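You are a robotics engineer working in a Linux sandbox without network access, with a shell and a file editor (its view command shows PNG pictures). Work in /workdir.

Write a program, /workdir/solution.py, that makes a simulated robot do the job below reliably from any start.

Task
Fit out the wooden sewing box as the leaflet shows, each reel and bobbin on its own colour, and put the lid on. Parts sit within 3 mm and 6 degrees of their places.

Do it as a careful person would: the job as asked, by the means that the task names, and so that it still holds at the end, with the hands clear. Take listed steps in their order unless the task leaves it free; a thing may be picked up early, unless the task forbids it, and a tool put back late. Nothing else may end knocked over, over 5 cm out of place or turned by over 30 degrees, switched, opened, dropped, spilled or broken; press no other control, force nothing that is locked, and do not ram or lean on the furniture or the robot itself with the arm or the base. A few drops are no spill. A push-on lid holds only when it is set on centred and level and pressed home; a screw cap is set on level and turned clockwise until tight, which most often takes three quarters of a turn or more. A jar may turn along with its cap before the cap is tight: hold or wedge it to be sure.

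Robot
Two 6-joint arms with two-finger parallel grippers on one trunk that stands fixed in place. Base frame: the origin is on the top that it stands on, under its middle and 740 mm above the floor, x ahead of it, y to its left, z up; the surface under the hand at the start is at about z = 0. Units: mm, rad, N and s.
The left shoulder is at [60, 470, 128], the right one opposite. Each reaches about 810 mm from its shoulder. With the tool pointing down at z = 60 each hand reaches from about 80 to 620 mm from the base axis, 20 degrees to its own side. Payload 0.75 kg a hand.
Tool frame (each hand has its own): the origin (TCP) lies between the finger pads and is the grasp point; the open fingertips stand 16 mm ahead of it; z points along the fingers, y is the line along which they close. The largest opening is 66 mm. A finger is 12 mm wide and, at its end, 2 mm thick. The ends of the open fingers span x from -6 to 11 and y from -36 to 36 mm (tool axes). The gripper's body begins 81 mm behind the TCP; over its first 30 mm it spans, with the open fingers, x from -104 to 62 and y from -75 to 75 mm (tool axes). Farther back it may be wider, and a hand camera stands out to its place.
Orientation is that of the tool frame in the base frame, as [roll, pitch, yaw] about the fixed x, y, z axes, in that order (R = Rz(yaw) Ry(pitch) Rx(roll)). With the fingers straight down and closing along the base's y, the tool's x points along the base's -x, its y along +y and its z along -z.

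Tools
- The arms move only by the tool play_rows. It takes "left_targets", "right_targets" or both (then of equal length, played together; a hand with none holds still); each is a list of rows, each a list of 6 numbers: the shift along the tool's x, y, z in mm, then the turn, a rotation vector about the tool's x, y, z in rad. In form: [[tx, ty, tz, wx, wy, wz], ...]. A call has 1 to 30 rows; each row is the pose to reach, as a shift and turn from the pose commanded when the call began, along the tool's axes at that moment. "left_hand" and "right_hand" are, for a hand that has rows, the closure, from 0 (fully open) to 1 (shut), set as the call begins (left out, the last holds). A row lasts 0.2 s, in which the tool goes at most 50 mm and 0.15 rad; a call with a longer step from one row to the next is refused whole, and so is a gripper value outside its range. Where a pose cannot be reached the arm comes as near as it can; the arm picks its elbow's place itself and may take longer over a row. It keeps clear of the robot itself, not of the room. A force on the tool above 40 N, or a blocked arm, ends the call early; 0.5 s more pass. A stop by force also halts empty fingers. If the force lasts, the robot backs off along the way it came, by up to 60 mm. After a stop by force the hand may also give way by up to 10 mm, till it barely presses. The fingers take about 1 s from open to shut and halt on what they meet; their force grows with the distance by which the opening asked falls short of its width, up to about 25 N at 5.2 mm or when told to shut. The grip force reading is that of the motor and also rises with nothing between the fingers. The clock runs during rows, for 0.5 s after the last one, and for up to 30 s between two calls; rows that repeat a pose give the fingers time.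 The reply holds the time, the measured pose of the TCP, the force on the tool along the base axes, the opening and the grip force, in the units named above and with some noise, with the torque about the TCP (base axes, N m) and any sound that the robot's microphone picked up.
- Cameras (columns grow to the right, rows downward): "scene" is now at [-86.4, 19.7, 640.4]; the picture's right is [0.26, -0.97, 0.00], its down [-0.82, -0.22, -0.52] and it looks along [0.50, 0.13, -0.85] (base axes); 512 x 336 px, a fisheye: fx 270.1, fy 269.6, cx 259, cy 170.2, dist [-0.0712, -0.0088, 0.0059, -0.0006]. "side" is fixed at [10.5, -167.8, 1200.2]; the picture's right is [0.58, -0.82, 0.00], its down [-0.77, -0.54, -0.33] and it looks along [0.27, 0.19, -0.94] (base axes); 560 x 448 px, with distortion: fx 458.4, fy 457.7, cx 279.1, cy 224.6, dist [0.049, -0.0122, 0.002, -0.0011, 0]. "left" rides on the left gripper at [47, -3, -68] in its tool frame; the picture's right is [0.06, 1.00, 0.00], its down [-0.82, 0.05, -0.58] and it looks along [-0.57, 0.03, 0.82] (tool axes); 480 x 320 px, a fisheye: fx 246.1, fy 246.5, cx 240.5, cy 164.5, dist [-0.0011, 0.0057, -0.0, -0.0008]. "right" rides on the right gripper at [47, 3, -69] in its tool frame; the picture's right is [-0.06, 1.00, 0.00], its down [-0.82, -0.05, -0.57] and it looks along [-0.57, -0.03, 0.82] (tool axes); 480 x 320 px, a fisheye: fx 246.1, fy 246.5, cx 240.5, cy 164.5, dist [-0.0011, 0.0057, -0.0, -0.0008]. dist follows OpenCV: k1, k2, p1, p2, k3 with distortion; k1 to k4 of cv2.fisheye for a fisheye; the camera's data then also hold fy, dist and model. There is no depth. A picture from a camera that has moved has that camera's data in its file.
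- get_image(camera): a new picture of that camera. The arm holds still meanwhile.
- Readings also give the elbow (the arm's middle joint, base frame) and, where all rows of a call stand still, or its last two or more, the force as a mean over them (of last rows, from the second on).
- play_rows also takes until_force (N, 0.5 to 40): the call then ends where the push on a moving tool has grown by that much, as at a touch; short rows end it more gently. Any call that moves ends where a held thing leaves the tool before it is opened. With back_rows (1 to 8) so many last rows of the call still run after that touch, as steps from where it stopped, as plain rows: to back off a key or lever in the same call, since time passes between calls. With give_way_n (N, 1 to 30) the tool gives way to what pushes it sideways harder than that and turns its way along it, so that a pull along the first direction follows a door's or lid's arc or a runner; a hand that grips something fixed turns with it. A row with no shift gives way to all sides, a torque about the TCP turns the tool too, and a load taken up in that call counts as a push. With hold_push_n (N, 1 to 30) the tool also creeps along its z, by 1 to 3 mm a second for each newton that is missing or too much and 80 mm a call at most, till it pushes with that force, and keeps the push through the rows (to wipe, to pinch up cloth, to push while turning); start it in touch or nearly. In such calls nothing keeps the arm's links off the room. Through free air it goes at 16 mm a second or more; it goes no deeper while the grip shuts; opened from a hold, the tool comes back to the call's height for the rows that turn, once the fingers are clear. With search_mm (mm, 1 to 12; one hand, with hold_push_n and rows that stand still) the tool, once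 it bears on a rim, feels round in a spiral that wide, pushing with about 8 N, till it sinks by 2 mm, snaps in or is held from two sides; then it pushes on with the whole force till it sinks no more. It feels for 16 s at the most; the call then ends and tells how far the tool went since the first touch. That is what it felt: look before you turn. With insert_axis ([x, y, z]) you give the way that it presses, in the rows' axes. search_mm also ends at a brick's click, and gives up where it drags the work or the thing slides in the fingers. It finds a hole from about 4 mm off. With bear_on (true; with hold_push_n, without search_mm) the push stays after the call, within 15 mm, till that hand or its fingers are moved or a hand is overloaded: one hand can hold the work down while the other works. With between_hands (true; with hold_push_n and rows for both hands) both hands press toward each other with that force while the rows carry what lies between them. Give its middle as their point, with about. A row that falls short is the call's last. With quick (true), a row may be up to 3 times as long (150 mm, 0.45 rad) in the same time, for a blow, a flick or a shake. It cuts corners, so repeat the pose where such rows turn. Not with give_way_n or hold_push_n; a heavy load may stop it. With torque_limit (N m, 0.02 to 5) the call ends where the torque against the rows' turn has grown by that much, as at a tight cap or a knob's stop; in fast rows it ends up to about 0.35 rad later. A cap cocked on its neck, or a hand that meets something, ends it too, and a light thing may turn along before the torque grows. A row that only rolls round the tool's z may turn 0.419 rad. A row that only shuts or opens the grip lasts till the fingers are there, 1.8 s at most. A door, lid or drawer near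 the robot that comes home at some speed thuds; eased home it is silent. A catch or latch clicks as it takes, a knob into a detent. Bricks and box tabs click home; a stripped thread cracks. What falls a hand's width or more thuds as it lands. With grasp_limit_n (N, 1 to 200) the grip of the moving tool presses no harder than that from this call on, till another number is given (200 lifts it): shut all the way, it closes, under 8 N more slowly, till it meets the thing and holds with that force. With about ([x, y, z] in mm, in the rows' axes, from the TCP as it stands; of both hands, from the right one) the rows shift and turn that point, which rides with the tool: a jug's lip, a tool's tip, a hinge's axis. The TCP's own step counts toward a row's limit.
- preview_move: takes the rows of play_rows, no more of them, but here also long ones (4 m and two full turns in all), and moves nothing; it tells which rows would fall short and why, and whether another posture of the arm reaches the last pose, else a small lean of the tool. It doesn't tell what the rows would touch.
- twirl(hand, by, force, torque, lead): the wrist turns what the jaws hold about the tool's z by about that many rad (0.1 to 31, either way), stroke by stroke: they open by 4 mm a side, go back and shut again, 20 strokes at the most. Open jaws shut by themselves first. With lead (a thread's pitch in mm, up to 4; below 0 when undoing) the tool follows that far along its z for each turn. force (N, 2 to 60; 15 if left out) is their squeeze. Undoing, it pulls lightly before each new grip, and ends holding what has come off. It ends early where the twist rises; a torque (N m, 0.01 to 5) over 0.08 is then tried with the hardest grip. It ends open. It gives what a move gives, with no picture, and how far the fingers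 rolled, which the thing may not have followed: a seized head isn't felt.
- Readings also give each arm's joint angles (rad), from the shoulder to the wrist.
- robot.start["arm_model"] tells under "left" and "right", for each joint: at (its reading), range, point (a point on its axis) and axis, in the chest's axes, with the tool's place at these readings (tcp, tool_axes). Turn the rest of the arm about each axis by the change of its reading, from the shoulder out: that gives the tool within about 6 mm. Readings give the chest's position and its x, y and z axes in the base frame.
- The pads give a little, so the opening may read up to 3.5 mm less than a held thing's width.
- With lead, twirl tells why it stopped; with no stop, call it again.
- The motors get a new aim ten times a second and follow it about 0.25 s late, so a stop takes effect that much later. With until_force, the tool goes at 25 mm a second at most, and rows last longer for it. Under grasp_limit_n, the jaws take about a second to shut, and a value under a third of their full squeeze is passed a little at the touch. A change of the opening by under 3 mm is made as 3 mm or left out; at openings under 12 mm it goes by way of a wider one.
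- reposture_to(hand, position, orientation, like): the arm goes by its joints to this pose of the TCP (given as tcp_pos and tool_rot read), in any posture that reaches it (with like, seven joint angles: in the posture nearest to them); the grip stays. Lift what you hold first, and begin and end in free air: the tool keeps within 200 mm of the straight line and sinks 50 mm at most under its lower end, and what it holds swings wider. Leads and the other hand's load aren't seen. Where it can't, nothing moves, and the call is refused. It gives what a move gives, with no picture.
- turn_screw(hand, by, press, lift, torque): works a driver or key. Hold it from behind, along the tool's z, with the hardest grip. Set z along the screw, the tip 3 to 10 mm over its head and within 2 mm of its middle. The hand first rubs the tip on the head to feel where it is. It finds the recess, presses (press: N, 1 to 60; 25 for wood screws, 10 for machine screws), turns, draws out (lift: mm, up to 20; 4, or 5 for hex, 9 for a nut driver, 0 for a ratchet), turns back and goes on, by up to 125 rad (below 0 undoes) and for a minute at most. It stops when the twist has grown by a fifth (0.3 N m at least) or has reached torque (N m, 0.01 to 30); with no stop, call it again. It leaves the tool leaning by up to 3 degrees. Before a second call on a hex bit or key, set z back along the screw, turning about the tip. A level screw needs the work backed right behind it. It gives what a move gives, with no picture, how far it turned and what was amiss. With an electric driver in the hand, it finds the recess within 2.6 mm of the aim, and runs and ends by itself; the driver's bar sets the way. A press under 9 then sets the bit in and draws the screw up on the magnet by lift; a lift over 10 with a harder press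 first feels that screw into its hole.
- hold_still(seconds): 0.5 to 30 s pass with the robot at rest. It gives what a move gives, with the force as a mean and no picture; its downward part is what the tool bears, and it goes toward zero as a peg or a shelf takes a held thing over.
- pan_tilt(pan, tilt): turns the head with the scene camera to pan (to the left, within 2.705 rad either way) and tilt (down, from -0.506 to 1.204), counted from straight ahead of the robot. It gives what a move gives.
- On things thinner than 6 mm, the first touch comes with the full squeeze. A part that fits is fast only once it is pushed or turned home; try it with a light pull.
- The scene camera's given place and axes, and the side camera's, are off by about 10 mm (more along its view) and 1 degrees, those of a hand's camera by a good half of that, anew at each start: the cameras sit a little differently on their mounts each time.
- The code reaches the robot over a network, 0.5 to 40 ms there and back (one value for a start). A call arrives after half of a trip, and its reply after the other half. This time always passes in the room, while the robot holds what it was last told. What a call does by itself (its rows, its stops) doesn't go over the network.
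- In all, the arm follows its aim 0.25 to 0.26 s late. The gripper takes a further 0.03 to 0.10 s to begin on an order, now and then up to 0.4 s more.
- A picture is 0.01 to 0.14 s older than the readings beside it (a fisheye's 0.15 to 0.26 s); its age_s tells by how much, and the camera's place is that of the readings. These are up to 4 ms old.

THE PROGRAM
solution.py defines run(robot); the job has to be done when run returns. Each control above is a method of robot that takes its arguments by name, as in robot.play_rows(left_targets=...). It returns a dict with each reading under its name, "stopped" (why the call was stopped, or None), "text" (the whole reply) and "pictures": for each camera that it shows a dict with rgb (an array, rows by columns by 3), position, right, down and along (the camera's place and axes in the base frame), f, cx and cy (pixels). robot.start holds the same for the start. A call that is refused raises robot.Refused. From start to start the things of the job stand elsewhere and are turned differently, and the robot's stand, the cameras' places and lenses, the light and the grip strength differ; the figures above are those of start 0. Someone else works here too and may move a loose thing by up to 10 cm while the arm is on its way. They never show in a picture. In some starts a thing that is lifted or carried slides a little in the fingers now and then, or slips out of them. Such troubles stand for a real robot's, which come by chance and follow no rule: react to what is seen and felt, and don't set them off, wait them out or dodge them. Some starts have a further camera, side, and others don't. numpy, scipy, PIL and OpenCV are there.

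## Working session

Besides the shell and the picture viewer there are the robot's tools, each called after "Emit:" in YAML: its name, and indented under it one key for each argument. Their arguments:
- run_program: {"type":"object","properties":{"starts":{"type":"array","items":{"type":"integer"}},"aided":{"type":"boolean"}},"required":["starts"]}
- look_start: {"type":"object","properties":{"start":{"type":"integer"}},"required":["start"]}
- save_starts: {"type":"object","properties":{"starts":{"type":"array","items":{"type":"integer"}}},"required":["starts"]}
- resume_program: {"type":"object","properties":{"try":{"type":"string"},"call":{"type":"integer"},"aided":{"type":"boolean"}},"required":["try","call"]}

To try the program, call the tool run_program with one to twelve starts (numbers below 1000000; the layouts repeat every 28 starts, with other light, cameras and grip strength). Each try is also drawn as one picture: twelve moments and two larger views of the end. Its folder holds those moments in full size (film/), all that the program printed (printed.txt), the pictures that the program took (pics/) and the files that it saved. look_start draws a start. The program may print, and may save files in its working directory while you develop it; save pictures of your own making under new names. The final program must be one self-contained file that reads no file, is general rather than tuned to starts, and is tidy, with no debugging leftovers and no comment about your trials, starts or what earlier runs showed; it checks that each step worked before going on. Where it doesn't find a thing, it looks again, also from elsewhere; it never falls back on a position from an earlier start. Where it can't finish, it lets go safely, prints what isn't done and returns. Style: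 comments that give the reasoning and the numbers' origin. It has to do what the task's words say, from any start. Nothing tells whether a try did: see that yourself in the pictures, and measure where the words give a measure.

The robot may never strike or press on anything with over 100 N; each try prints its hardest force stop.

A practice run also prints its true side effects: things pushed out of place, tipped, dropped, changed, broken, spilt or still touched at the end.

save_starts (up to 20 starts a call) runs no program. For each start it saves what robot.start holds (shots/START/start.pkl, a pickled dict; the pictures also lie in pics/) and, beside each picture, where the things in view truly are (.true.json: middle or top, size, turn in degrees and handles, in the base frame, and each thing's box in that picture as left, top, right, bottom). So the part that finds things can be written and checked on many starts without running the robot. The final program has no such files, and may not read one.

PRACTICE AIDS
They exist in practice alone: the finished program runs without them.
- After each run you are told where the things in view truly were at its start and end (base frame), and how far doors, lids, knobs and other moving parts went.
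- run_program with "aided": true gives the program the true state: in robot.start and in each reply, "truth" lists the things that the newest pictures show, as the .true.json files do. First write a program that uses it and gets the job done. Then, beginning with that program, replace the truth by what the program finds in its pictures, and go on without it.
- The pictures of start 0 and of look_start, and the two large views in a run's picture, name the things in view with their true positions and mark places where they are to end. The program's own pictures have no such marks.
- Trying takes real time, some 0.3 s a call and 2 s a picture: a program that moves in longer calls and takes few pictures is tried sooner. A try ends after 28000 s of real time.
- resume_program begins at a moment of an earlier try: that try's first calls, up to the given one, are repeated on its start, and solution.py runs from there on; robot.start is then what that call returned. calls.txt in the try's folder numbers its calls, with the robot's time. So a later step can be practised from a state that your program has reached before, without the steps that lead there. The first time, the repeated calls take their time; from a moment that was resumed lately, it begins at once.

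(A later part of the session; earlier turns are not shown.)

```bash
cd /workdir; cat src/l_job.py
```

```text
# ----------------------------------------------------------------------------------------------
# The job
# ----------------------------------------------------------------------------------------------
# Where to aim, in mm off the seat, if a part doesn't go in: what the pictures say may be off a little.
PROBES = [(0, 0), (0, 0), (0.8, 0.8), (-0.8, -0.8), (0.8, -0.8), (-0.8, 0.8)]


class Job(Finder):
    def approach(self, arm, thing, plan, more=()):
        """Bring the open hand over a thing and look again. Returns whether the plan still suits."""
        part, start = thing.shape, squared(thing.shape, thing.T)
        target = start @ plan.take
        try:
            self.rise(arm)
            self.travel(arm, above(target, start), **arm.opened(opening_to_take(part)))
            if not arm.reaches(target):
                raise Trouble("the hand would come too near to the robot")
        except Trouble:
            self.room.refused.append((arm.side, target))
            raise
        view = self.look(arm)
        thing.T = start
        if not more:
            self.notice(view, [thing] if part.round else ())
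        # The rack's turn may have been settled only now, which swaps a divider's ends.
        if norm(gap(thing.T, start)[3:]) > 0.3:
            return False
        if not self.refit(thing, [view], 7):
            if not more:
                thing.lose()
                self.notice(view)
            return False
        before, now = (pose_costs(self.room, arm.side, T @ plan.take, thing, T, opening_to_take(part), more)
                       for T in (start, thing.T))
        return np.isfinite(now) and now < before + 6

    def grasp(self, arm, thing, plan):
        """Go down round the thing, shut the fingers, and check that they hold it."""
        part = thing.shape
        arm.line(raised(thing.T @ plan.take, 4), 20, 3)
        self.refit(thing, [self.look(arm)], 2)
        target = thing.T @ plan.take
        arm.line(target, 10, 1)
        arm.settle(np.eye(4), target, 1.0)
        off = gap(arm.tool, target)[:3]
        arm.grip(0)
        note("grasp", off, arm.width)
        if not arm.holds(part):
            self.let_go(arm, opening_to_take(part))
            thing.score = 0.0
            raise Trouble("the fingers missed the " + thing.name)
        # The pads centre the thing. From here on its axes are those in which it will be left.
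        hold = inv(arm.tool) @ thing.T
        hold[1, 3] -= (hold @ plan.take)[1, 3]
        arm.held, arm.plan, thing.handled = thing, plan, True
        arm.hold = arm.first_hold = hold @ plan.take @ inv(plan.leave)
        plan.box = self.rig.box()

    def take(self, thing):
        """Find a thing and pick it up. Returns the arm that holds it, or None if that needs another go."""
        part = thing.shape
        if thing.T is None:
            self.seek(thing)
        if thing.T is not None and part.round and (part.shiny or lean(thing.T) > 0.06 or thing.score < part.clear):
            self.study(thing)
        if thing.T is None:
            raise Trouble("the " + thing.name + " is not to be found")
        plan = next_move(self.room, thing)
        if plan is None:
            self.room.refused.clear()
            raise Trouble("no hand can get at the " + thing.name)
        note("==", thing.name, plan.side, plan.onto, plan.cost, thing.T[:3, 3], lean(thing.T))
        arm = self.arms[plan.side]
        self.park(arm.mate)
        if not self.approach(arm, thing, plan):
            return None
        self.grasp(arm, thing, plan)
        self.rise(arm, 3)
        self.measure_load(arm, fresh=True)
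        return arm

    def let_go(self, arm, opening):
        self.carry(arm)
        arm.grip(opening)
        arm.held = None
        self.rise(arm, 3)

    def post_helper(self, arm):
        """Bring the other hand's camera to where it sees the held thing from the side."""
        helper, T = arm.mate, self.rig.box() @ arm.held.seat
        target, toward = T[:3, 3] * (1, 1, 0) + UP * 80, bearing(helper.side, T[:3, 3])
        options = [(3 * abs(np.cos(azimuth - heading(T))) ** 2 + abs(turn) / 2 + distance / 100 - 2 * slant, azimuth, slant, distance)
                   for turn in np.arange(-6, 7) * 0.25 for azimuth in [toward + turn]
                   for slant in np.array([50, 60, 68]) * DEG for distance in (230, 270, 320)]
        view = self.go_and_look(helper, [camera_pose(target, *option[1:]) for option in sorted(options)])
        return helper if view else None

    def respin(self, arm, goal):
        """If the held thing can't be left at goal as it sits in the fingers, turn it about its axis till it can."""
        thing, part = arm.held, arm.held.shape
        spins = [flat_pose(0, 0, 0, a) for a in np.arange(0, 6.28, np.pi / 12 if part.round else np.pi)]
        tools = np.array([goal @ spin @ inv(arm.hold) for spin in spins])
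        cost = pose_costs(self.room, arm.side, tools, thing, goal, opening_to_leave(part), least=-1.5)
        note("spin", cost[0], cost.min())
        cost[0] -= 5
        if not np.isfinite(cost.min()):
            raise Trouble("there is no room for the hand as it holds the " + thing.name)
        arm.hold, arm.first_hold = (hold @ inv(spins[cost.argmin()]) for hold in (arm.hold, arm.first_hold))

    def arrive(self, arm, goal):
        """Carry the held thing to above goal (in its seat's axes), and make sure that the box is still there."""
        for attempt in range(3):
            T = self.rig.box() @ arm.held.seat @ goal
            self.rise(arm)
            self.respin(arm, T)
            self.travel(arm, above(T @ inv(arm.hold), T))
            view = self.measure_load(arm)[0]
            helper = None if arm.held.shape.round else self.post_helper(arm)
            fits = [v.box_fit for v in (self.measure_load(arm, helper) if helper else [view]) if v.box_fit]
            note("arrive", [(f.count, round(f.share, 2)) for f in fits])
            if any(fit.share > 0.66 - 0.1 * attempt for fit in fits):
                return helper
            self.find_box_again()
        raise Trouble("the box is not where it should be")

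    def height(self, arm, helper):
        """Measure the held thing against the box. Returns how far its highest corner is above its seat."""
        views, part = self.measure_load(arm, helper), arm.held.shape
        off = inv(self.rig.box() @ arm.held.seat) @ arm.held.T
        note("off", off[:3, 3], rotvec(off) / DEG, [v.box_fit and (v.box_fit.count, round(v.box_fit.share, 2)) for v in views], arm.force)
        return off[2, 3] + (0 if part.round else np.abs(off[2, :2]) @ part.solids[0][3:5])

    def pass_gate(self, arm, helper, at, gate, end):
        """Line the held thing up with at(gate) and dip it past that height. Returns whether it went through."""
        thing, part = arm.held, arm.held.shape
        low = max(gate - part.bite, end - 0.5)

        def above_seat():
            return (arm.tool @ arm.hold)[2, 3] - thing.seat[2, 3]

        for rounds_left in (2, 1, 0) if not part.round else (0,):
            # The shoulder's arc leads inward, so the dip begins that much farther out.
            arc = jacobian(arm.side, arm.q, thing.T[:3, 3])[:, 1]
            drift = arc * (above_seat() - max(gate - 1, end)) / -arc[2]
            if not arm.settle(arm.hold, step(at(0), -drift), 0.4, part.half_length) or not rounds_left:
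                break
            self.height(arm, helper)
        arm.dip(arm.hold, above_seat() - low)
        limit = max(gate - 0.45 * part.bite, low + 1.5)
        if self.height(arm, helper) < limit:
            return True
        if part.round:
            return False
        arm.sway(arm.hold, part.half_length, 2.0)
        arm.dip(arm.hold, 2)
        return self.height(arm, helper) < limit

    def insert(self, arm, goal):
        """Fit the held thing in its seat, ending at goal (in the seat's axes), and let go."""
        thing, part = arm.held, arm.held.shape
        gates, end = part.gates, goal[2, 3]
        helper = self.arrive(arm, goal)
        for aside in PROBES:
            def at(height):
                return self.rig.box() @ thing.seat @ pose((*aside, height), goal[:3, :3])

            arm.line(at(max(gates[0], end) + 5) @ inv(arm.hold), 15, 3)
            height = self.height(arm, helper)
            if not all(self.pass_gate(arm, helper, at, gate, end) for gate in gates):
                continue
            if not part.round and end < gates[-1] - 10:
                # A divider that is caught at one end tips in the fingers at a touch: 4 mm more would show that.
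                arm.dip(arm.hold, 4)
                if self.height(arm, helper) > gates[-1] - 3.5:
                    continue
            for sway in (0, 1.5) if not part.round else (0,) if end < gates[-1] - 4 else ():
                if sway:
                    arm.sway(arm.hold, part.half_length, sway)
                arm.lower(raised(at(end), -0.5 if end else -2) @ inv(arm.hold))
                height = self.height(arm, helper)
                if height < end + 3:
                    break
            if height < end + 3 or end > gates[-1] - 4 and part.round:
                return self.let_go(arm, opening_to_leave(part))
            gates = [height] if height < gates[-1] - 8 else gates
        raise Trouble("the " + thing.name + " would not go in")

    def set_down(self, arm, goal):
        """Stand or lay the held thing on the table; going 2 mm too low makes sure that it is down."""
        thing = arm.held
        if lean(goal) < 0.1:
            self.respin(arm, goal)
        self.travel(arm, above(goal @ inv(arm.hold), goal))
        self.measure_load(arm)
        if not arm.reaches(goal @ inv(arm.hold)):
            raise Trouble("the hand would come too near to the robot")
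        arm.line(raised(goal, 10) @ inv(arm.hold), 20, 1)
        arm.lower(raised(goal, -2) @ inv(arm.hold))
        self.let_go(arm, thing.shape.width + 12)
        thing.T, thing.score = goal, 0.7
        self.notice(self.look(arm))

    def hand_over(self, giver, goal):
        """Pass the held thing to the other hand."""
        thing, taker = giver.held, giver.mate
        self.park(taker)
        self.travel(giver, goal @ inv(giver.hold))
        self.measure_load(giver)
        more = [self.figure(giver)]
        options = plans(self.room, thing, thing.T, seat_goals(self.room, thing), "seat", [taker.side], more)
        if not options or not self.approach(taker, thing, options[0], more):
            raise Trouble("the other hand can't take the " + thing.name)
        self.grasp(taker, thing, options[0])
        giver.grip(opening_to_take(thing.shape))
        giver.held = None
        giver.line(giver.tool @ pose((0, 0, -50)), 20)
        self.park(giver)
        self.measure_load(taker, fresh=True)

    def deliver(self, arm):
        """Bring the held thing where the arm's plan wants it."""
        thing, plan = arm.held, arm.plan
        if plan.onto == "table":
            return self.set_down(arm, plan.goal)
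        if plan.onto == "hand":
            self.hand_over(arm, plan.goal)
            return self.deliver(arm.mate)
        self.insert(arm, inv(plan.box @ thing.seat) @ plan.goal)
        thing.seated = True
        self.inspect(thing, [self.look(arm)])

    def sits(self, thing, view):
        """Whether a view shows a thing in its seat, well within the task's 3 mm and 6 degrees; None if it can't tell."""
        part, seat = thing.shape, self.rig.box() @ thing.seat
        scene = self.room.scene([thing]) + view.others
        if view.box_seen is None or self.in_view(view, part, seat, scene) < 0.2:
            return None
        view.T = self.rig.box() @ inv(view.box_seen)
        prior = information(3, 0.08 if part.round else 0.02)
        fit = max((self.fit(thing, [view], seat, prior, reaches, raised(seat, dz)) for dz, reaches in ((0, (3, 2)), (4, (5, 3, 2)))),
                  key=lambda f: f.share)
        off = inv(seat) @ fit.T
        shift = norm(apply(off, UP * part.height / 2) - UP * part.height / 2)
        note("sits", thing.name, fit.count, fit.share, shift, lean(off) / DEG)
        if fit.count < 20:
            return None
        return fit.share > 0.45 and shift < 2.4 and lean(off) < (4.5 if part.round else 1.2) * DEG

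    def inspect(self, thing, views):
        """Make sure that a thing sits, with more pictures if these don't show it. One that doesn't is loose again."""
        seat, against = self.rig.box() @ thing.seat, 0
        for view in itertools.chain(views, self.close_views(apply(seat, UP * thing.shape.height), 200 + thing.shape.half_length / 2, 30)):
            verdict = self.sits(thing, view)
            against += verdict is False
            if verdict or against > 3:
                break
        if not verdict and against:
            thing.seated, thing.T, thing.score = False, seat, 0.0

    def put_aside(self, arm):
        """Change the arm's plan: the held thing goes onto the table, to be taken anew."""
        thing, part = arm.held, arm.held.shape
        for place in free_spots(self.room, thing, [arm.side], 8):
            goals = [flat_pose(*place, 0, yaw) for yaw in np.arange(12) * np.pi / 6]
            cost = pose_costs(self.room, arm.side, np.array(goals) @ inv(arm.hold), thing, goals[0], part.width + 12)
            if np.isfinite(cost.min()):
                arm.plan = Plan(0, arm.side, None, None, goals[cost.argmin()], "table")
                return

    def recover(self, thing):
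        """After trouble, lift the hands clear and see what they still hold."""
        for arm in self.arms.values():
            try:
                arm.play([arm.aim])
                if arm.held and not arm.holds(arm.held.shape):
                    self.carry(arm)
                    arm.held.lose()
                    arm.held = None
                self.rise(arm)
            except Trouble:
                continue

    def fit_in(self, thing):
        """Take a thing to its seat, by way of the table or the other hand if need be."""
        troubles = 0
        for _ in range(10):
            if thing.seated or troubles > 4:
                break
            try:
                arm = next((arm for arm in self.arms.values() if arm.held), None) or self.take(thing)
                if arm:
                    self.deliver(arm)
            except Trouble as trouble:
                note("TROUBLE", trouble)
                print(trouble)
                troubles += 1
                self.recover(thing)
                for arm in self.arms.values():
                    if arm.held and (thing.shape.round or troubles > 3):
                        self.put_aside(arm)

    def work(self):
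        *parts, lid = self.room.kit
        self.get_ready()
        self.sweep(np.ones(len(TABLE_POINTS), np.float32), lambda: all(t.score > t.shape.clear for t in parts[3:]))
        for _ in range(2):
            for thing in parts:
                TAG[0] = thing.name
                self.fit_in(thing)
            TAG[0] = "review"
            views = list(itertools.islice(self.close_views(apply(self.rig.box(), UP * 30), 250, 20), 2))
            for thing in [t for t in parts if t.seated]:
                self.inspect(thing, views)
            if all(thing.seated for thing in parts):
                TAG[0] = "lid"
                return self.fit_in(lid)


def run(robot):
    job = Job(robot)
    try:
        job.work()
    except Trouble as trouble:
        print(trouble)
    for arm in job.arms.values():
        try:
            job.park(arm)
        except Trouble as trouble:
            print(trouble)
    left = [thing.name for thing in job.room.kit if not thing.seated]
    print("Not done: " + ", ".join(left) if left else "The box is fitted out and its lid is on.")
```

```bash
cd /workdir; cat src/k_find.py
```

```text
# ----------------------------------------------------------------------------------------------
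# Finding the things
# ----------------------------------------------------------------------------------------------
WALL = Shape().solid((0, 300), (-1500, 1500), (0, 1200)).block((15, 300), (-1500, 1500), (0, 1200), FELT, 1, False)
# The rack's three slots lie 32 mm apart; the long divider stands in an outer one.
RACK_SLOTS = [flat_pose(0, y, 8) for y in (-32, 0, 32)]
TABLE_POINTS = np.array([(x, y, 15.0) for x in range(-20, 680, 25) for y in range(-500, 660, 25)])


def lying_pose(part, place, yaw):
    return flat_pose(*place[:2], place[2] + part.width / 2, yaw) @ pose(R=rot((0, part.topples, 0))) @ pose(-UP * part.height / 2)


def group_edges(view, group, T, others):
    """The visible edges of a group of shapes [(shape, place), ...] at T, as those of one thing."""
    parts = []
    for i, (shape, place) in enumerate(group):
        e = visible_edges(view, shape, T @ place, [(s, T @ p) for s, p in group[:i] + group[i + 1:]] + others, 4)
        parts.append((apply(place, e.P), e.D @ place[:3, :3].T, e.change))
    return Edges(view, *map(np.vstack, zip(*parts)))


class Finder(Worker):
    def __init__(self, robot):
        super().__init__(robot)
        self.lens = {}

    def head_view(self):
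        """A picture of the whole table, with the arms out of the way."""
        self.robot.pan_tilt(pan=0.0, tilt=1.05)
        self.robot.hold_still(seconds=0.5)
        view = View(self.robot.get_image(camera="scene")["pictures"]["scene"])
        view.others = [self.figure(arm) for arm in self.arms.values()]
        return view

    def find_large(self, view, group, yaws, but, lying=np.eye(4), centres=((330, -300), (330, 0), (330, 300))):
        """The correlation and the pose of a large thing's best match anywhere in the head's view."""
        explain(view, self.room.scene(but) + view.others)
        rough = [found for x, y in centres
                 for found in match(view, group, [flat_pose(x, y, 0, yaw) @ lying for yaw in yaws], 230, 6)]
        fine = [found for _, T in sorted(rough, key=lambda f: -f[0])[:4]
                for found in match(view, group, turned_about(T, np.arange(-2, 3) * 3 * DEG), 16, 4)]
        return max(fine, key=lambda f: f[0], default=(0, None))

    def find_box(self, view, last=None):
        group = [(BOX, np.eye(4))] + [(thing.shape, thing.seat) for thing in self.room.kit if thing.seated]
        yaws = np.arange(24) * 15 * DEG if last is None else heading(last) + np.arange(-4, 5) * 12 * DEG
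        score, T = self.find_large(view, group, yaws, [self.room.box, *self.room.kit])
        note("box", score)
        if score < 0.55:
            raise Trouble("the box is not to be seen")
        self.rig.put_box(T, 20)

    def find_walls(self, view):
        for axis in (0, 1):
            at = find_wall(view, axis, self.room.scene(self.room.walls.values()) + view.others)
            note("wall", axis, at)
            if at:
                wall = self.room.walls.setdefault(axis, Thing("wall", WALL))
                wall.T = flat_pose(0, 0, 0, axis * np.pi / 2) @ flat_pose(at - 25, 0)

    def find_rack(self, view):
        """Find the rack, with the dividers that have not been taken from it."""
        room = self.room
        slots = {thing: slot for thing, slot in zip(room.kit, RACK_SLOTS) if not thing.handled}
        group = [(RACK, np.eye(4))] + [(thing.shape, slot) for thing, slot in slots.items()]
        score, T = self.find_large(view, group, np.arange(24) * 15 * DEG, [room.rack, *slots])
        note("rack", score)
        if score > 0.5:
            room.rack.T = T
            for thing, slot in slots.items():
                thing.T = T @ slot

    def find_lid(self, view):
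        lid = self.room.kit[-1]
        score, T = self.find_large(view, [(LID, np.eye(4))], np.arange(18) * 10 * DEG, [lid])
        note("lid", score)
        lid.T = T if score > 0.5 else None

    def overview(self):
        """Find the large things with the head's camera, each in what those before it leave unexplained."""
        room, view = self.room, self.head_view()
        self.find_box(view)
        self.find_rack(view)
        self.find_lid(view)
        score, T = self.find_large(view, [(BOARD, np.eye(4))], np.arange(-3, 4) * 10 * DEG, [room.board])
        room.board.T = T if score > 0.25 else None
        score, T = self.find_large(view, [(LEAFLET, np.eye(4))], np.arange(-3, 4) * 8 * DEG, [room.leaflet], LEAFLET_LEAN, [(540, 40)])
        room.leaflet.T = T if score > 0.35 else None
        self.find_walls(view)

    def calibrate(self, arm, count=6):
        """Look at the box from several sides: that tells the arm's errors, and where the box is."""
        seen = 0
        for turn, slant, distance in ((0, 30, 280), (0.8, 25, 260), (-0.8, 25, 260), (0, 50, 300), (1.6, 20, 230), (-1.6, 20, 230))[:count]:
            middle = apply(self.rig.box(), (0, 0, 30))
            poses = [camera_pose(middle, bearing(arm.side, middle) + turn * k, (slant + more) * DEG, distance + farther)
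                     for k in (1, 0.7) for more, farther in ((0, 0), (12, 0), (12, 50), (25, 50))]
            view = self.go_and_look(arm, poses, (55, 30, 20)[min(seen, 2)])
            seen += bool(view and view.box_fit)
            note("calibrate", arm.side, view and view.box_fit and (view.box_fit.count, round(view.box_fit.share, 2), round(view.box_fit.surprise)))
        return seen

    def showing(self, lens, cameras):
        """How well each of these camera poses shows each of the table's points, from 0 to 1."""
        Q = np.einsum("npi,nij->npj", TABLE_POINTS - cameras[:, None, :3, 3], cameras[:, :3, :3]).astype(np.float32)
        return lens.sees(lens.pixels(Q)) * np.clip((520 - norm(Q, axis=2)) / 150, 0, 1).astype(np.float32)

    def sweep(self, weights, done, in_box=()):
        """Take the pictures that show the most of the table's points by their weights, till done() holds."""
        options = []
        for arm in self.arms.values() if not done() else ():
            poses = np.array([camera_pose(np.array([x, y, 0.0]), bearing(arm.side, (x, y)) + turn, slant * DEG, 320)
                              for x in range(110, 600, 90) for y in range(-440, 600, 90)
                              for turn in (-1.5, -0.75, 0, 0.75, 1.5) for slant in (10, 30)])
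            poses = poses[slack(arm.side, self.rig.joints(arm.side, poses)) > 0.08]
            options.append((arm, poses, self.showing(self.lens[arm.side], poses @ self.rig.mount(arm.side))))
        need, last = np.ones(len(TABLE_POINTS), np.float32), None
        while not done():
            gains = [np.minimum(shown, need) @ weights * (1.5 if arm is last else 1) for arm, _, shown in options]
            (arm, poses, shown), gain = max(zip(options, gains), key=lambda o: o[1].max())
            if gain.max() < 30 * weights.mean():
                return
            order, last = np.argsort(-gain)[:12], arm
            self.park(arm.mate)
            view = self.go_and_look(arm, poses[order])
            shown[order] = 0
            if view:
                self.notice(view, in_box=in_box)
                rays = TABLE_POINTS - view.T[:3, 3]
                clear = cast(self.room.scene(self.room.kit), view.T[:3, 3], unit(rays))[0] > norm(rays, axis=1) - 30
                need = np.maximum(need - self.showing(self.lens[arm.side], view.T[None])[0] * np.where(clear, 0.8, 0.2), 0)
                note("sweep", arm.side, gain.max(), need.mean())

    def in_view(self, view, shape, T, scene):
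        """The share of a shape's edges that the view should show, and from near enough."""
        eye = view.T[:3, 3]
        P = apply(T, shape.edges(apply(inv(T), eye), 8)[0])
        P = P[::len(P) // 150 + 1]
        far = norm(P - eye, axis=1)
        return np.mean(view.sees(view.project(P), 4) & (far < 480) & (cast(scene, eye, unit(P - eye))[0] > far - 12))

    def groups(self, thing):
        """The ways a large thing may look: the rack, with what it still holds, either way round."""
        room = self.room
        if thing is not room.rack:
            return [[(thing, np.eye(4))]]
        inside = [(t, inv(thing.T) @ t.T) for t in room.kit[:3] if t.T is not None and not t.seated]
        inside = [(t, place) for t, place in inside if norm(place[:3, 3]) < 50 and lean(place) < 0.2]
        return [[(thing, np.eye(4))] + [(t, flat_pose(0, 0, 0, turn) @ place) for t, place in inside] for turn in (0, np.pi)]

    def check_large(self, view, thing):
        """Measure the rack, the board, the leaflet or the lid anew if the view shows enough of it."""
        groups = self.groups(thing)
        scene = self.room.scene([t for t, _ in groups[0]]) + view.others
        seen = self.in_view(view, thing.shape, thing.T, scene)
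        if seen < max(0.35, thing.score - 0.15):
            return
        explain(view, scene)
        best = None
        for reach, turns in ((40, (-3, 0, 3)), (125, range(-24, 25, 8))):
            for group in groups:
                shapes = [(t.shape, place) for t, place in group]
                for score, T in match(view, shapes, turned_about(thing.T, np.array(turns) * DEG), reach, 3)[:1]:
                    fit = Fit(lambda T: [group_edges(view, shapes, T, scene)], T, information((5, 5, 1), (0.005, 0.005, 0.05)), (8, 5, 3, 2))
                    note("large", thing.name, reach, seen, score, fit.count, fit.share, gap(fit.T, thing.T)[:2])
                    if score > 0.3 and fit.count > 60 and fit.share > 0.45 and (best is None or fit.share + score > best[0]):
                        best = fit.share + score, fit.T, group
            if best:
                T = step(thing.T, gap(best[1], thing.T) * (1, 1, 0, 0, 0, 1))
                for t, place in best[2]:
                    t.T, t.score = T @ place, seen
                return

    def resting_poses(self, thing, place):
        """The ways in which a round part may stand or lie at this place."""
        room, part, board = self.room, thing.shape, self.room.board.T
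        under = room.scene([*room.kit[:-1], *room.walls.values()])
        level = 500 - np.median([cast(under, np.r_[place[:2] + d, 500], -UP[None])[0][0]
                                 for d in ((7, 0), (-4, 6), (-4, -6))])
        level = 8 if 8 < level < 26 and norm(place[:2] - room.box.T[:2, 3]) > 170 else level
        poses, seat = [flat_pose(*place[:2], level)], room.box.T @ thing.seat
        if norm(place[:2] - seat[:2, 3]) < 20:
            # Caught on the edge of its seat, it leans by about 0.16 rad.
            poses += [seat] + [raised(seat, 4) @ pose(R=rot((0.16 * np.cos(a), 0.16 * np.sin(a), 0))) for a in range(6)]
        if board is not None:
            # On the board a bobbin sits on a collar; over its edge a part leans with one side on the table.
            local = apply(inv(board), place)[:2]
            inside = (104, 123) - np.abs(local)
            if inside.min() > 0 and part.height < 15:
                poses.append(flat_pose(*place[:2], 15))
            for k in np.flatnonzero(np.abs(inside) < part.width / 2 + part.height / 4) if inside.min() > -part.width else ():
                axis = np.cross(UP, board[:3, k]) * np.sign(local[k])
                poses += [pose((*place[:2], 0.4 * part.width * tilt), rot(axis * tilt)) for tilt in (0.22, 0.36)]
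                poses += [flat_pose(*place[:2], 8 - min(level, 8))]
        if part.width < 40:
            poses += [lying_pose(part, (*place[:2], level), k * np.pi / 6) for k in range(6 if part.flips else 12)]
        return poses

    def judge(self, view, thing, poses, reach, scene, count=2):
        """The best few of these poses for a part, slid by up to reach mm and fitted, with scores from 0 to 1."""
        part, judged = thing.shape, [(0.0, poses[0])]
        group, grain = [(part, np.eye(4))], np.clip(norm(poses[0][:3, 3] - view.T[:3, 3]) / view.f, part.width / 20, 2.5)
        found = match_outline(view, part, poses, reach, scene) if part.shiny else match(view, group, poses, reach, grain, scene)
        for likeness, T in found[:count]:
            if likeness > max(0.25, found[0][0] - 0.06 * count) and self.in_view(view, part, T, scene) > 0.6:
                fit = Fit(lambda T: [visible_edges(view, part, T, scene, 1.5)], T, information((3, 3, 0.5), (0.06, 0.06, 0.1)), (3, 2))
                if part.shiny:
                    score = (likeness + sum(f[0] for f in match(view, group, [T], 1.5 * grain, grain, scene))) / 2
                else:
                    score = 0.65 * likeness + 0.35 * fit.share * min(1, fit.count / 25)
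                judged.append((score, fit.T))
        return sorted(judged, key=lambda j: -j[0])

    def backdrop(self, view, but):
        """Explain a view by all but these things. Returns that scene, and where the table and the box show."""
        room, fixed = self.room, self.room.things(but)
        scene = [(t.shape, t.T) for t in fixed] + [(room.feet, np.eye(4)), *view.others]
        explain(view, scene)
        return (scene, np.isin(view.behind, [-1] + [i for i, t in enumerate(fixed) if t is room.board or t.shape is LID]),
                np.isin(view.behind, [i for i, t in enumerate(fixed) if t is room.box or t.seated]))

    def place_of(self, view, uv, scene):
        """Where the middle of a part seen at this pixel would be; None if that is too far off to tell."""
        eye, ray = view.T[:3, 3], view.T[:3, :3] @ view.rays(uv)
        place = eye + ray * (cast(scene, eye, ray[None])[0][0] + 14 / min(ray[2], -0.1))
        near = norm(place - eye) < 470 and -50 < place[0] < 760 and -520 < place[1] < 700 and ray[2] < -0.4
        return place if near else None

    def confirm(self, view, thing, scene, others):
        """Whether the view shows a part where it was. One that it should show and doesn't is given up."""
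        if self.in_view(view, thing.shape, thing.T, scene + others) < 0.85:
            return False
        score, T = self.judge(view, thing, [thing.T], 16, scene)[0]
        if score < thing.shape.clear:
            score, T = max((score, T), self.judge(view, thing, self.resting_poses(thing, thing.middle), 16, scene)[0], key=lambda j: j[0])
        note("check", thing.name, score, thing.score)
        if score > thing.shape.clear - 0.3:
            thing.T = T if score > thing.score - 0.1 else thing.T
            thing.score = min(0.9, max(score, thing.score) + 0.02)
        else:
            thing.score -= 0.2
            if thing.score < thing.shape.clear - 0.3:
                thing.lose()
        return score > thing.shape.clear

    def notice(self, view, but=(), in_box=()):
        """Check all that should be in a picture, and search it for parts that are missing or have moved.

        Only the things in_box are sought in the box as well: its shadows would pass for the dull ones."""
        room, eye = self.room, view.T[:3, 3]
        for thing in (room.rack, room.board, room.leaflet, room.kit[-1]):
            if thing.T is not None and not thing.seated and thing not in but:
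                self.check_large(view, thing)
        held = [arm.held for arm in self.arms.values()]
        parts = [t for t in room.kit if t.shape.round and not t.seated and t not in but and t not in held]
        scene, ground, inside = self.backdrop(view, parts)
        sure = [thing for thing in parts if thing.T is not None and self.confirm(
            view, thing, scene, [(t.shape, t.T) for t in parts if t.T is not None and t is not thing])]
        offers = []
        for thing in [t for t in parts if t not in sure and t.score < 0.85 and not t.shape.shiny]:
            places = [self.place_of(view, uv, scene) for uv in blobs(view, ground | inside & (thing in in_box), thing.shape)]
            places = [p for p in places if p is not None and not any(t.score > 0.82 and norm(
                np.cross(t.middle - eye, unit(p - eye))) < 0.6 * max(t.shape.width, t.shape.height) for t in parts)]
            offers += [(*self.judge(view, thing, self.resting_poses(thing, place), thing.shape.width / 3 + 6, scene)[0], thing)
                       for place in places[:3]]
        for offer in sorted(offers, key=lambda o: -o[0]):
            self.accept(*offer, parts)
        for thing in [t for t in parts if t.shape.shiny and t not in sure]:
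            scene, ground, inside = self.backdrop(view, [thing])
            places = [self.place_of(view, uv, scene) for uv in glints(view, ground | inside & (thing in in_box))]
            for place in [p for p in places if p is not None][:4]:
                score, T = self.judge(view, thing, self.resting_poses(thing, place), 15, scene)[0]
                middle = apply(T, (0, 0, thing.shape.height / 2))
                if room.distances(middle[None, None], np.zeros(1), [thing], [(room.feet, np.eye(4))]).min() > 2.5:
                    self.accept(score, T, thing, ())

    def accept(self, score, T, thing, parts):
        """Take T for a part's pose if that is its best so far, and better than what else was thought to be there."""
        middle = apply(T, (0, 0, thing.shape.height / 2))
        rivals = [t for t in parts if t.T is not None and norm(t.middle - middle) < (t.shape.width + thing.shape.width) * 0.45]
        if score > max([thing.shape.clear - 0.15] + [t.score for t in (thing, *rivals)]) \
                and all(norm(middle - place) > 15 for place in thing.not_at):
            note("found", thing.name, score, middle.round(), lean(T))
            for rival in rivals:
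                rival.lose()
            thing.T, thing.score = T, score

    def close_views(self, point, distance=200, slant=38):
        """Pictures of a point from one side after another, each by the nearer arm if that can."""
        for turn in (0.9, -0.9, 0.0, 1.9, -1.9, np.pi):
            for arm in sorted(self.arms.values(), key=lambda a: norm(point - SHOULDER[a.side])):
                if not arm.held:
                    poses = [camera_pose(point, bearing(arm.side, point) + turn + aside, (slant + more) * DEG, distance + farther)
                             for farther in (0, 40, 90) for more in (0, -14, 12, -28) for aside in (0, 0.3, -0.3)]
                    self.park(arm.mate)
                    view = self.go_and_look(arm, poses)
                    if view:
                        yield view
                        break

    def study(self, thing):
        """Look at a round part from three sides and settle how it stands or lies, if it is there at all."""
        part, middle, views, guesses = thing.shape, thing.middle, [], []
        for view in self.close_views(middle):
            self.notice(view, [thing])
            scene = self.backdrop(view, [thing])[0]
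            if self.in_view(view, part, thing.T, scene) > 0.7:
                views.append((view, scene))
                guesses += self.judge(view, thing, [thing.T, *self.resting_poses(thing, middle)], 16, scene, 3)
            if len(views) == 3:
                break
        if not views:
            return
        # A pose that is right in one picture only has the wrong height or lean: the others show it elsewhere.
        judged = max(([self.judge(view, thing, [T], 4, scene)[0] for view, scene in views]
                      for _, T in sorted(guesses, key=lambda g: -g[0])[:7]), key=lambda js: sum(j[0] for j in js))
        scores, T = np.array([j[0] for j in judged]) + 1e-6, judged[0][1]
        note("study", thing.name, scores, lean(T), T[:3, 3])
        if scores.mean() < part.clear - 0.24:
            thing.not_at.append(middle)
            thing.lose()
        else:
            thing.T = step(T, np.average([gap(j[1], T) for j in judged], 0, scores ** 4))
            thing.score = max(scores.max(), part.clear + 0.05)

    def seek(self, thing):
        """Look for a thing: round its last place, in the box, then everywhere."""
        room = self.room
        if not thing.shape.round:
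            return self.seek_large(thing)
        weights = [np.ones(len(TABLE_POINTS), np.float32)]
        if thing.last is not None:
            weights.insert(0, np.float32(np.exp(-0.5 * (norm((TABLE_POINTS - thing.last[:3, 3])[:, :2], axis=1) / 80) ** 2)))
        for weight in weights:
            self.sweep(weight, lambda: thing.T is not None, [thing] if thing.handled else ())
            if thing.T is None and thing.handled:
                for view in self.close_views(apply(room.box.T, (0, 0, 30)), 260, 18):
                    self.notice(view, in_box=[thing])
                    if thing.T is not None:
                        return
        if thing.T is None:
            thing.not_at.clear()

    def seek_large(self, thing):
        """Look for the lid or a divider, first with the head and then from nearby."""
        room = self.room
        for arm in self.arms.values():
            self.park(arm)
        view = self.head_view()
        if thing.shape is LID:
            self.find_lid(view)
        else:
            self.find_rack(view)
        large = thing if thing.shape is LID else room.rack
        if large.T is not None:
            large.score = 0.0
            for view in self.close_views(large.T[:3, 3], 280, 25):
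                self.check_large(view, large)
                if large.score:
                    return

    def find_box_again(self):
        """Someone has moved the box: find it with the head, then with a free hand."""
        for arm in self.arms.values():
            self.park(arm)
        self.find_box(self.head_view(), self.rig.box())
        self.calibrate(next(arm for arm in self.arms.values() if not arm.held), 3)

    def get_ready(self):
        for arm in self.arms.values():
            arm.sync()
            self.travel(arm, PARK[arm.side], **arm.opened(FULL_OPENING))
            view = arm.look()
            note("mount", arm.learn_mount(view).share)
            # What the camera shows well: 12 px clear of the fingers and of the picture's rim.
            view.free = cv2.erode(view.free.astype(np.uint8), np.ones((25, 25)), borderValue=0) > 0
            self.lens[arm.side] = view
        self.overview()
        for arm in self.arms.values():
            self.calibrate(arm)
            self.park(arm)
```

```bash
cd /workdir; cat src/g_match.py; cat exp5.py; cat tmp/lv.py; cat tmp/pl1.py; cat common.py
```

```text
# ----------------------------------------------------------------------------------------------
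# Searching a picture for a shape
# ----------------------------------------------------------------------------------------------
def level_grid(centre, half, grain):
    """Points of a level square round centre, grain mm apart: half of them to each side."""
    x, y = np.mgrid[-half:half + 1, -half:half + 1] * float(grain)
    return np.stack([x, y, 0 * x], -1) + centre


def extent(group):
    """The middle and the level radius of a group [(shape, pose), ...], and the height of its top."""
    corners = np.array([(i, j, k) for i in (-1, 1) for j in (-1, 1) for k in (-1, 1)])
    P = np.vstack([apply(T, s[:3] + corners * (s[3:6] + s[6] * np.array([1, 1, 0])))
                   for shape, T in group for s in np.array(shape.solids)])
    middle = (P.min(0) + P.max(0)) / 2
    return middle, norm((P - middle)[:, :2], axis=1).max(), P[:, 2].max()


def explain(view, scene):
    """Draw a scene as the view should show it, at half size, and keep the tones that it leaves unexplained."""
    uv = np.stack(np.mgrid[0.5:view.h:2, 0.5:view.w:2][::-1], -1)
    shown = view.sees(uv, 0)
    colour, view.behind = np.tile(np.float32(TABLE), (*shown.shape, 1)), np.full(shown.shape, -2)
    _, colour[shown], view.behind[shown] = cast(scene, view.T[:3, 3], view.rays(uv[shown]) @ view.T[:3, :3].T)
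    view.drawn = tone(cv2.resize(cv2.GaussianBlur(colour, (0, 0), 0.5), (view.w, view.h))).astype(np.float32)
    rest = tone(view.smooth).astype(np.float32) - view.drawn
    # The bare table, where there is some within reach, tells the brightness and the colour cast.
    P = view.on_level(uv, 0)
    bare = (view.behind == -1) & (P[..., 0] > 0) & (P[..., 0] < 680) & (np.abs(P[..., 1] - 30) < 520)
    view.rest = (rest - np.median(rest[::2, ::2][bare if bare.sum() > 500 else shown], axis=0)) * view.free[..., None]
    view.behind = view.behind.repeat(2, 0).repeat(2, 1)


def match(view, group, poses, reach, grain, others=()):
    """Slide drawings of a group of shapes, in poses at about one place, over what is unexplained in the view.

    Both are laid on a level through the group's middle, where a shift of the thing is one of its picture.
    Returns the best correlation and pose within reach mm for each, the best first."""
    scenes = [[(shape, T @ place) for shape, place in group] for T in poses]
    eye, found, play = view.T[:3, 3], [], int(reach / grain)
    middle, radius, top = extent(sum(scenes, []))
    slant = norm((middle - eye)[:2]) / max(eye[2] - top, 30)
    half = int((radius + min(slant * (top - middle[2]), radius)) / grain) + 3
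    size, rays = (2 * half + 1,) * 2, unit(level_grid(middle, half, grain).reshape(-1, 3) - eye)
    far, backdrop, _ = cast(others, eye, rays)
    uv = view.project(level_grid(middle, half + play, grain))
    seen = view.sample(uv, view.rest) * view.sees(uv)[..., None].astype(np.float32)
    layers = [np.ascontiguousarray(a) for a in (*seen.transpose(2, 0, 1), (seen ** 2).sum(2))]
    for T, scene in zip(poses, scenes):
        near, colour, which = cast(scene, eye, rays)
        own = ((which >= 0) & (near < far)).reshape(size)
        if own.sum() < 20:
            continue
        drawn = (tone(colour) - tone(backdrop)).reshape(*size, 3) * own[..., None]
        drawn = cv2.GaussianBlur(drawn.astype(np.float32), (0, 0), 0.7)
        # The thing and a seam of three points round it count; what lies farther off may be anything.
        mask = cv2.dilate(own.astype(np.float32), cv2.getStructuringElement(cv2.MORPH_ELLIPSE, (7, 7)))
        drawn = (drawn - drawn[mask > 0].mean(0)) * mask[..., None]
        sums = [cv2.matchTemplate(a, mask, cv2.TM_CCORR) for a in layers]
        spread, own_spread = sums[3] - (sums[0] ** 2 + sums[1] ** 2 + sums[2] ** 2) / mask.sum(), (drawn ** 2).sum()
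        # A picture with less than 0.7 of the drawing's contrast is not made up for.
        score = cv2.matchTemplate(seen, drawn, cv2.TM_CCORR) / np.sqrt(own_spread * np.maximum(spread, own_spread / 2))
        i, j = np.unravel_index(score.argmax(), score.shape)
        found.append((score[i, j], shifted(T, np.array([i - play, j - play, 0]) * grain)))
    return sorted(found, key=lambda f: -f[0])


def sharp_edges(view):
    """For each pixel, how clearly a sharp edge passes (0 to 1), as a complex number with twice its angle.

    Doubling makes dark-to-light and light-to-dark alike; what counts as clear is set by the picture's grain."""
    if view.sharp is None:
        light = np.log(view.smooth.sum(2) + 36)
        light = cv2.GaussianBlur(light, (0, 0), 0.7) - cv2.GaussianBlur(light, (0, 0), 2.2)
        slope = cv2.Sobel(light, -1, 1, 0) + 1j * cv2.Sobel(light, -1, 0, 1)
        view.sharp = slope ** 2 / (np.abs(slope) ** 2 + (2 * np.median(np.abs(slope[view.free]))) ** 2) * view.free
    return view.sharp


def match_outline(view, shape, poses, reach, others=()):
    """As match, for a shiny thing: its shades change with the light, so only its outline counts."""
    found = []
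    for T in poses:
        edges, middle = visible_edges(view, shape, T, others, 1.5), apply(T, (0, 0, shape.height / 2))
        if len(edges) < 20:
            continue
        uv, _, across = edges.where(T)
        play = int(reach * view.f / norm(middle - view.T[:3, 3]))
        slides = np.mgrid[-play:play + 1, -play:play + 1].reshape(2, -1).T
        col, row = (np.round(uv).astype(int) + slides[:, None]).T
        score = ((across @ (1, -1j)) ** 2 @ sharp_edges(view)[row.clip(0, view.h - 1), col.clip(0, view.w - 1)]).real
        place = view.on_level(view.project(middle) + slides[score.argmax()], middle[2])
        found.append((score.max() / len(uv), shifted(T, place - middle)))
    return sorted(found, key=lambda f: -f[0])


def grown(mask, pixels):
    return cv2.dilate(mask.astype(np.uint8), cv2.getStructuringElement(cv2.MORPH_ELLIPSE, (2 * pixels + 1,) * 2)) > 0


def peaks(strength, apart, least):
    """The rows and columns of a picture's peaks, the highest first."""
    rows, cols = np.nonzero((strength == cv2.dilate(strength, np.ones((int(apart) | 1,) * 2))) & (strength > least))
    order = np.argsort(-strength[rows, cols])
    return rows[order], cols[order]


def blobs(view, usable, part):
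    """Pixels of an explained view round which a part's colour suits better than the drawing's, the clearest first."""
    # Brightness counts for little, as shadows change it too; at half size that is quick and exact enough.
    rest, drawn = view.rest[::2, ::2] * np.float32((0.6, 1, 1)), view.drawn[::2, ::2]
    expected = np.float32((tone(np.array(part.colour) * 0.85) - drawn) * (0.6, 1, 1))
    along = (rest * expected).sum(2)
    likeness = np.clip(2 * along / ((expected ** 2).sum(2) + 0.01), 0, 1)
    likeness *= np.clip((along / (norm(rest, axis=2) * norm(expected, axis=2) + 1e-6) - 0.7) / 0.25, 0, 1)
    size = part.width * view.f / max(view.T[2, 3], 100) / 8
    near, wide = (cv2.GaussianBlur(likeness * (usable & view.free)[::2, ::2], (0, 0), s) for s in (size, 3 * size))
    rows, cols = peaks(near - wide, 5 * size, 0.08)
    return 2.0 * np.c_[cols, rows]


def glints(view, usable):
    """Pixels of an explained view round which lie sharp edges that the drawing lacks, the clearest first."""
    drawn = grown(norm(cv2.morphologyEx(view.drawn, cv2.MORPH_GRADIENT, np.ones((3, 3))), axis=2) > 0.06, 2)
    # The robot's own parts are black, under a third as bright as the table.
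    black = grown(~grown(view.rest[..., 0] + view.drawn[..., 0] > tone(np.array(TABLE) / 3)[0], 5), 10)
    weight = (usable & ~drawn & ~black & ~grown(~view.free, 3)).astype(np.float32)
    size, sharp = np.clip(1500 / view.T[2, 3], 4, 10), sharp_edges(view) * weight
    # A thing's outline runs all ways; what runs one way only is a long edge or the wood's grain.
    all_ways, real, imaginary = (cv2.GaussianBlur(np.float32(a), (0, 0), size) for a in (np.abs(sharp) ** 3, sharp.real, sharp.imag))
    rows, cols = peaks(all_ways - 0.5 * np.hypot(real, imaginary), 4 * size, 0.05)
    return np.c_[cols, rows].astype(float)


def turned_about(T, turns):
    return [step(T, np.r_[0, 0, 0, 0, 0, turn]) for turn in turns]


def find_wall(view, axis, scene):
    """Where the bright table ends at a dark wall, ahead (axis 0) or to the left (axis 1); or None."""
    across, along = np.arange(480.0, 900, 3), np.arange(-500.0 if axis == 0 else 0, 700, 10)
    P = np.zeros((len(along), len(across), 3))
    P[..., axis], P[..., 1 - axis] = across, along[:, None]
    uv = view.project(P)
    light, shown = np.log(view.sample(uv).sum(2) + 30), view.sees(uv)
    shown &= (cast(scene, view.T[:3, 3], unit(P.reshape(-1, 3) - view.T[:3, 3]))[2] < 0).reshape(shown.shape)
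    both = shown[:, :-6] & shown[:, 6:]
    fall = (np.clip(light[:, :-6] - light[:, 6:], -0.4, 0.4) * both).sum(0) / np.maximum(both.sum(0), 20)
    fall = np.convolve(fall, np.ones(5) / 5, "same")
    return across[fall.argmax() + 3] if fall.max() > 0.15 else None


def run2(robot):
    J=Job(robot);room=J.room
    J.get_ready();TAG[0]='sweep'
    J.sweep(np.ones(len(TABLE_POINTS),np.float32),lambda:False)
    tr={}
    for e in LOG:
        for t in e['truth'] or (): tr[t['name']]=t
    a=J.arms['left'];J.park(J.arms['right'])
    for t in tr.values():
        if t.get('tilt',0)>3 or 'thimble' in t['name']:
            TAG[0]=t['name'];p=np.array(t['centre'],float)
            for turn,slant in ((0,10),(1,40),(-1,40)):
                J.go_and_look(a,[camera_pose(p,bearing('left',p)+turn*k+o,(slant+m)*DEG,200+f) for o in (0,np.pi) for k in (1,.6,1.5) for m in (0,-15,15,-30) for f in (0,40)])
    J.park(a)
from dev import *
def load(run):
    L=pickle.load(open(f'/workdir/runs/{run}/log.pkl','rb'));return L
def logview(e,x=None):
    rig=Rig();rig.x=e['x'] if x is None else x
    p=dict(e['pic'])
    if p['rgb'].ndim<3: p['rgb']=cv2.imdecode(p['rgb'],1)
    a=Arm.__new__(Arm);a.rig=rig;a.side=e['side'];a.tweak=e.get('tweak',np.eye(4));a.width=e['width'];a.rested=3;a.robot=Fake({});a.robot.pics={a.side:p};v=a.look();v.rig=rig;v.arm=a;a.q=e['q'];return v
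def logroom(e):
    rig=Rig();rig.x=e['x'];room=Room(rig)
    for t,(n,T) in zip((room.rack,room.board,room.leaflet,*room.kit),e['things']): t.T=T
    return room
def crop(v,scene,p,h=56,s=3,sp=2,others=[]):
    im=overlay(v,scene,s,spacing=sp,others=others);uv=(v.project(np.array(p,float))+.5)*s
    return cv2.getRectSubPix(im,(2*h*s,2*h*s),tuple(map(float,uv)))[::-1,::-1]
from dev import *
import sys
for s in map(int,sys.argv[1:]):
    rig=Rig();room=Room(rig);from_truth(room,truth(s));room.kit[-1].T=flat_pose(350,-400,0,1)
    room.leaflet.T=flat_pose(545,50)@LEAFLET_LEAN
    out=[];t0=time.time()
    for th in room.kit:
        o=''
        for k in range(3):
            p=next_move(room,th)
            if p is None: o+='NONE';break
            o+='%s%.0f/%d'%(p.side[0],p.cost,round(np.arctan2(-p.leave[2,0],-p.leave[2,2])/-DEG))
            if p.onto=='seat': break
            o+='>'+p.onto[0]+'>';th.T=p.goal
            if p.onto=='hand': break
        out.append(o);th.seated=True
    print(s,' '.join(out),round(time.time()-t0),flush=True)
import numpy as np, cv2, json, pickle, glob
def proj(cam,P):
    P=np.atleast_2d(np.asarray(P,float))-cam['position']
    x=P@cam['right'];y=P@cam['down'];z=P@cam['along']
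    d=cam['dist']
    if cam['model']=='fisheye':
        r=np.hypot(x,y);th=np.arctan2(r,z);t2=th*th
        k=th*(1+t2*(d[0]+t2*(d[1]+t2*(d[2]+t2*d[3]))))/np.maximum(r,1e-9)
        u,v=x*k,y*k
    else:
        x=x/z;y=y/z;r2=x*x+y*y;k=1+r2*(d[0]+r2*(d[1]+r2*d[4]))
        u=x*k+2*d[2]*x*y+d[3]*(r2+2*x*x);v=y*k+d[2]*(r2+2*y*y)+2*d[3]*x*y
    return np.stack([cam['f']*u+cam['cx'],cam['fy']*v+cam['cy']],-1)
def ortho(cam,x0,x1,y0,y1,z,s):
    xs=np.arange(x1,x0,-s);ys=np.arange(y1,y0,-s)
    Y,X=np.meshgrid(ys,xs)
    uv=proj(cam,np.stack([X.ravel(),Y.ravel(),np.full(X.size,z)],1)).reshape(*X.shape,2).astype(np.float32)
    return cv2.remap(cam['rgb'],uv[...,0],uv[...,1],cv2.INTER_CUBIC)
def start(s): return pickle.load(open(f'/workdir/shots/{s}/start.pkl','rb'))
def truth(s):
    th={}
    for f in glob.glob(f'/workdir/shots/{s}/pics/*.true.json'):
        for t in json.load(open(f))['things']: th[(t['name'],tuple(t['centre']))]=t
    return list(th.values())
def save(f,rgb): cv2.imwrite(f,np.ascontiguousarray(rgb[...,::-1]))
def tile(ims,n):
    h=max(i.shape[0] for i in ims); w=max(i.shape[1] for i in ims)
    ims=[cv2.copyMakeBorder(i,0,h-i.shape[0],0,w-i.shape[1],0) for i in ims]
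    while len(ims)%n: ims.append(ims[0]*0)
    return np.vstack([np.hstack(ims[i:i+n]) for i in range(0,len(ims),n)])
from scipy.spatial.transform import Rotation as Rot
def rv(v): return Rot.from_rotvec(v).as_matrix()
def logm(R): return Rot.from_matrix(R).as_rotvec()
def rpy(r): return Rot.from_euler('xyz',r).as_matrix()
def camR(c): 
    R=np.stack([c['right'],c['down'],c['along']],1);u,_,v=np.linalg.svd(R);return u@v
def withpose(c,R,p): return dict(c,position=np.array(p),right=R[:,0],down=R[:,1],along=R[:,2])
def big(im,s): return cv2.resize(im,None,fx=s,fy=s,interpolation=cv2.INTER_CUBIC)
```

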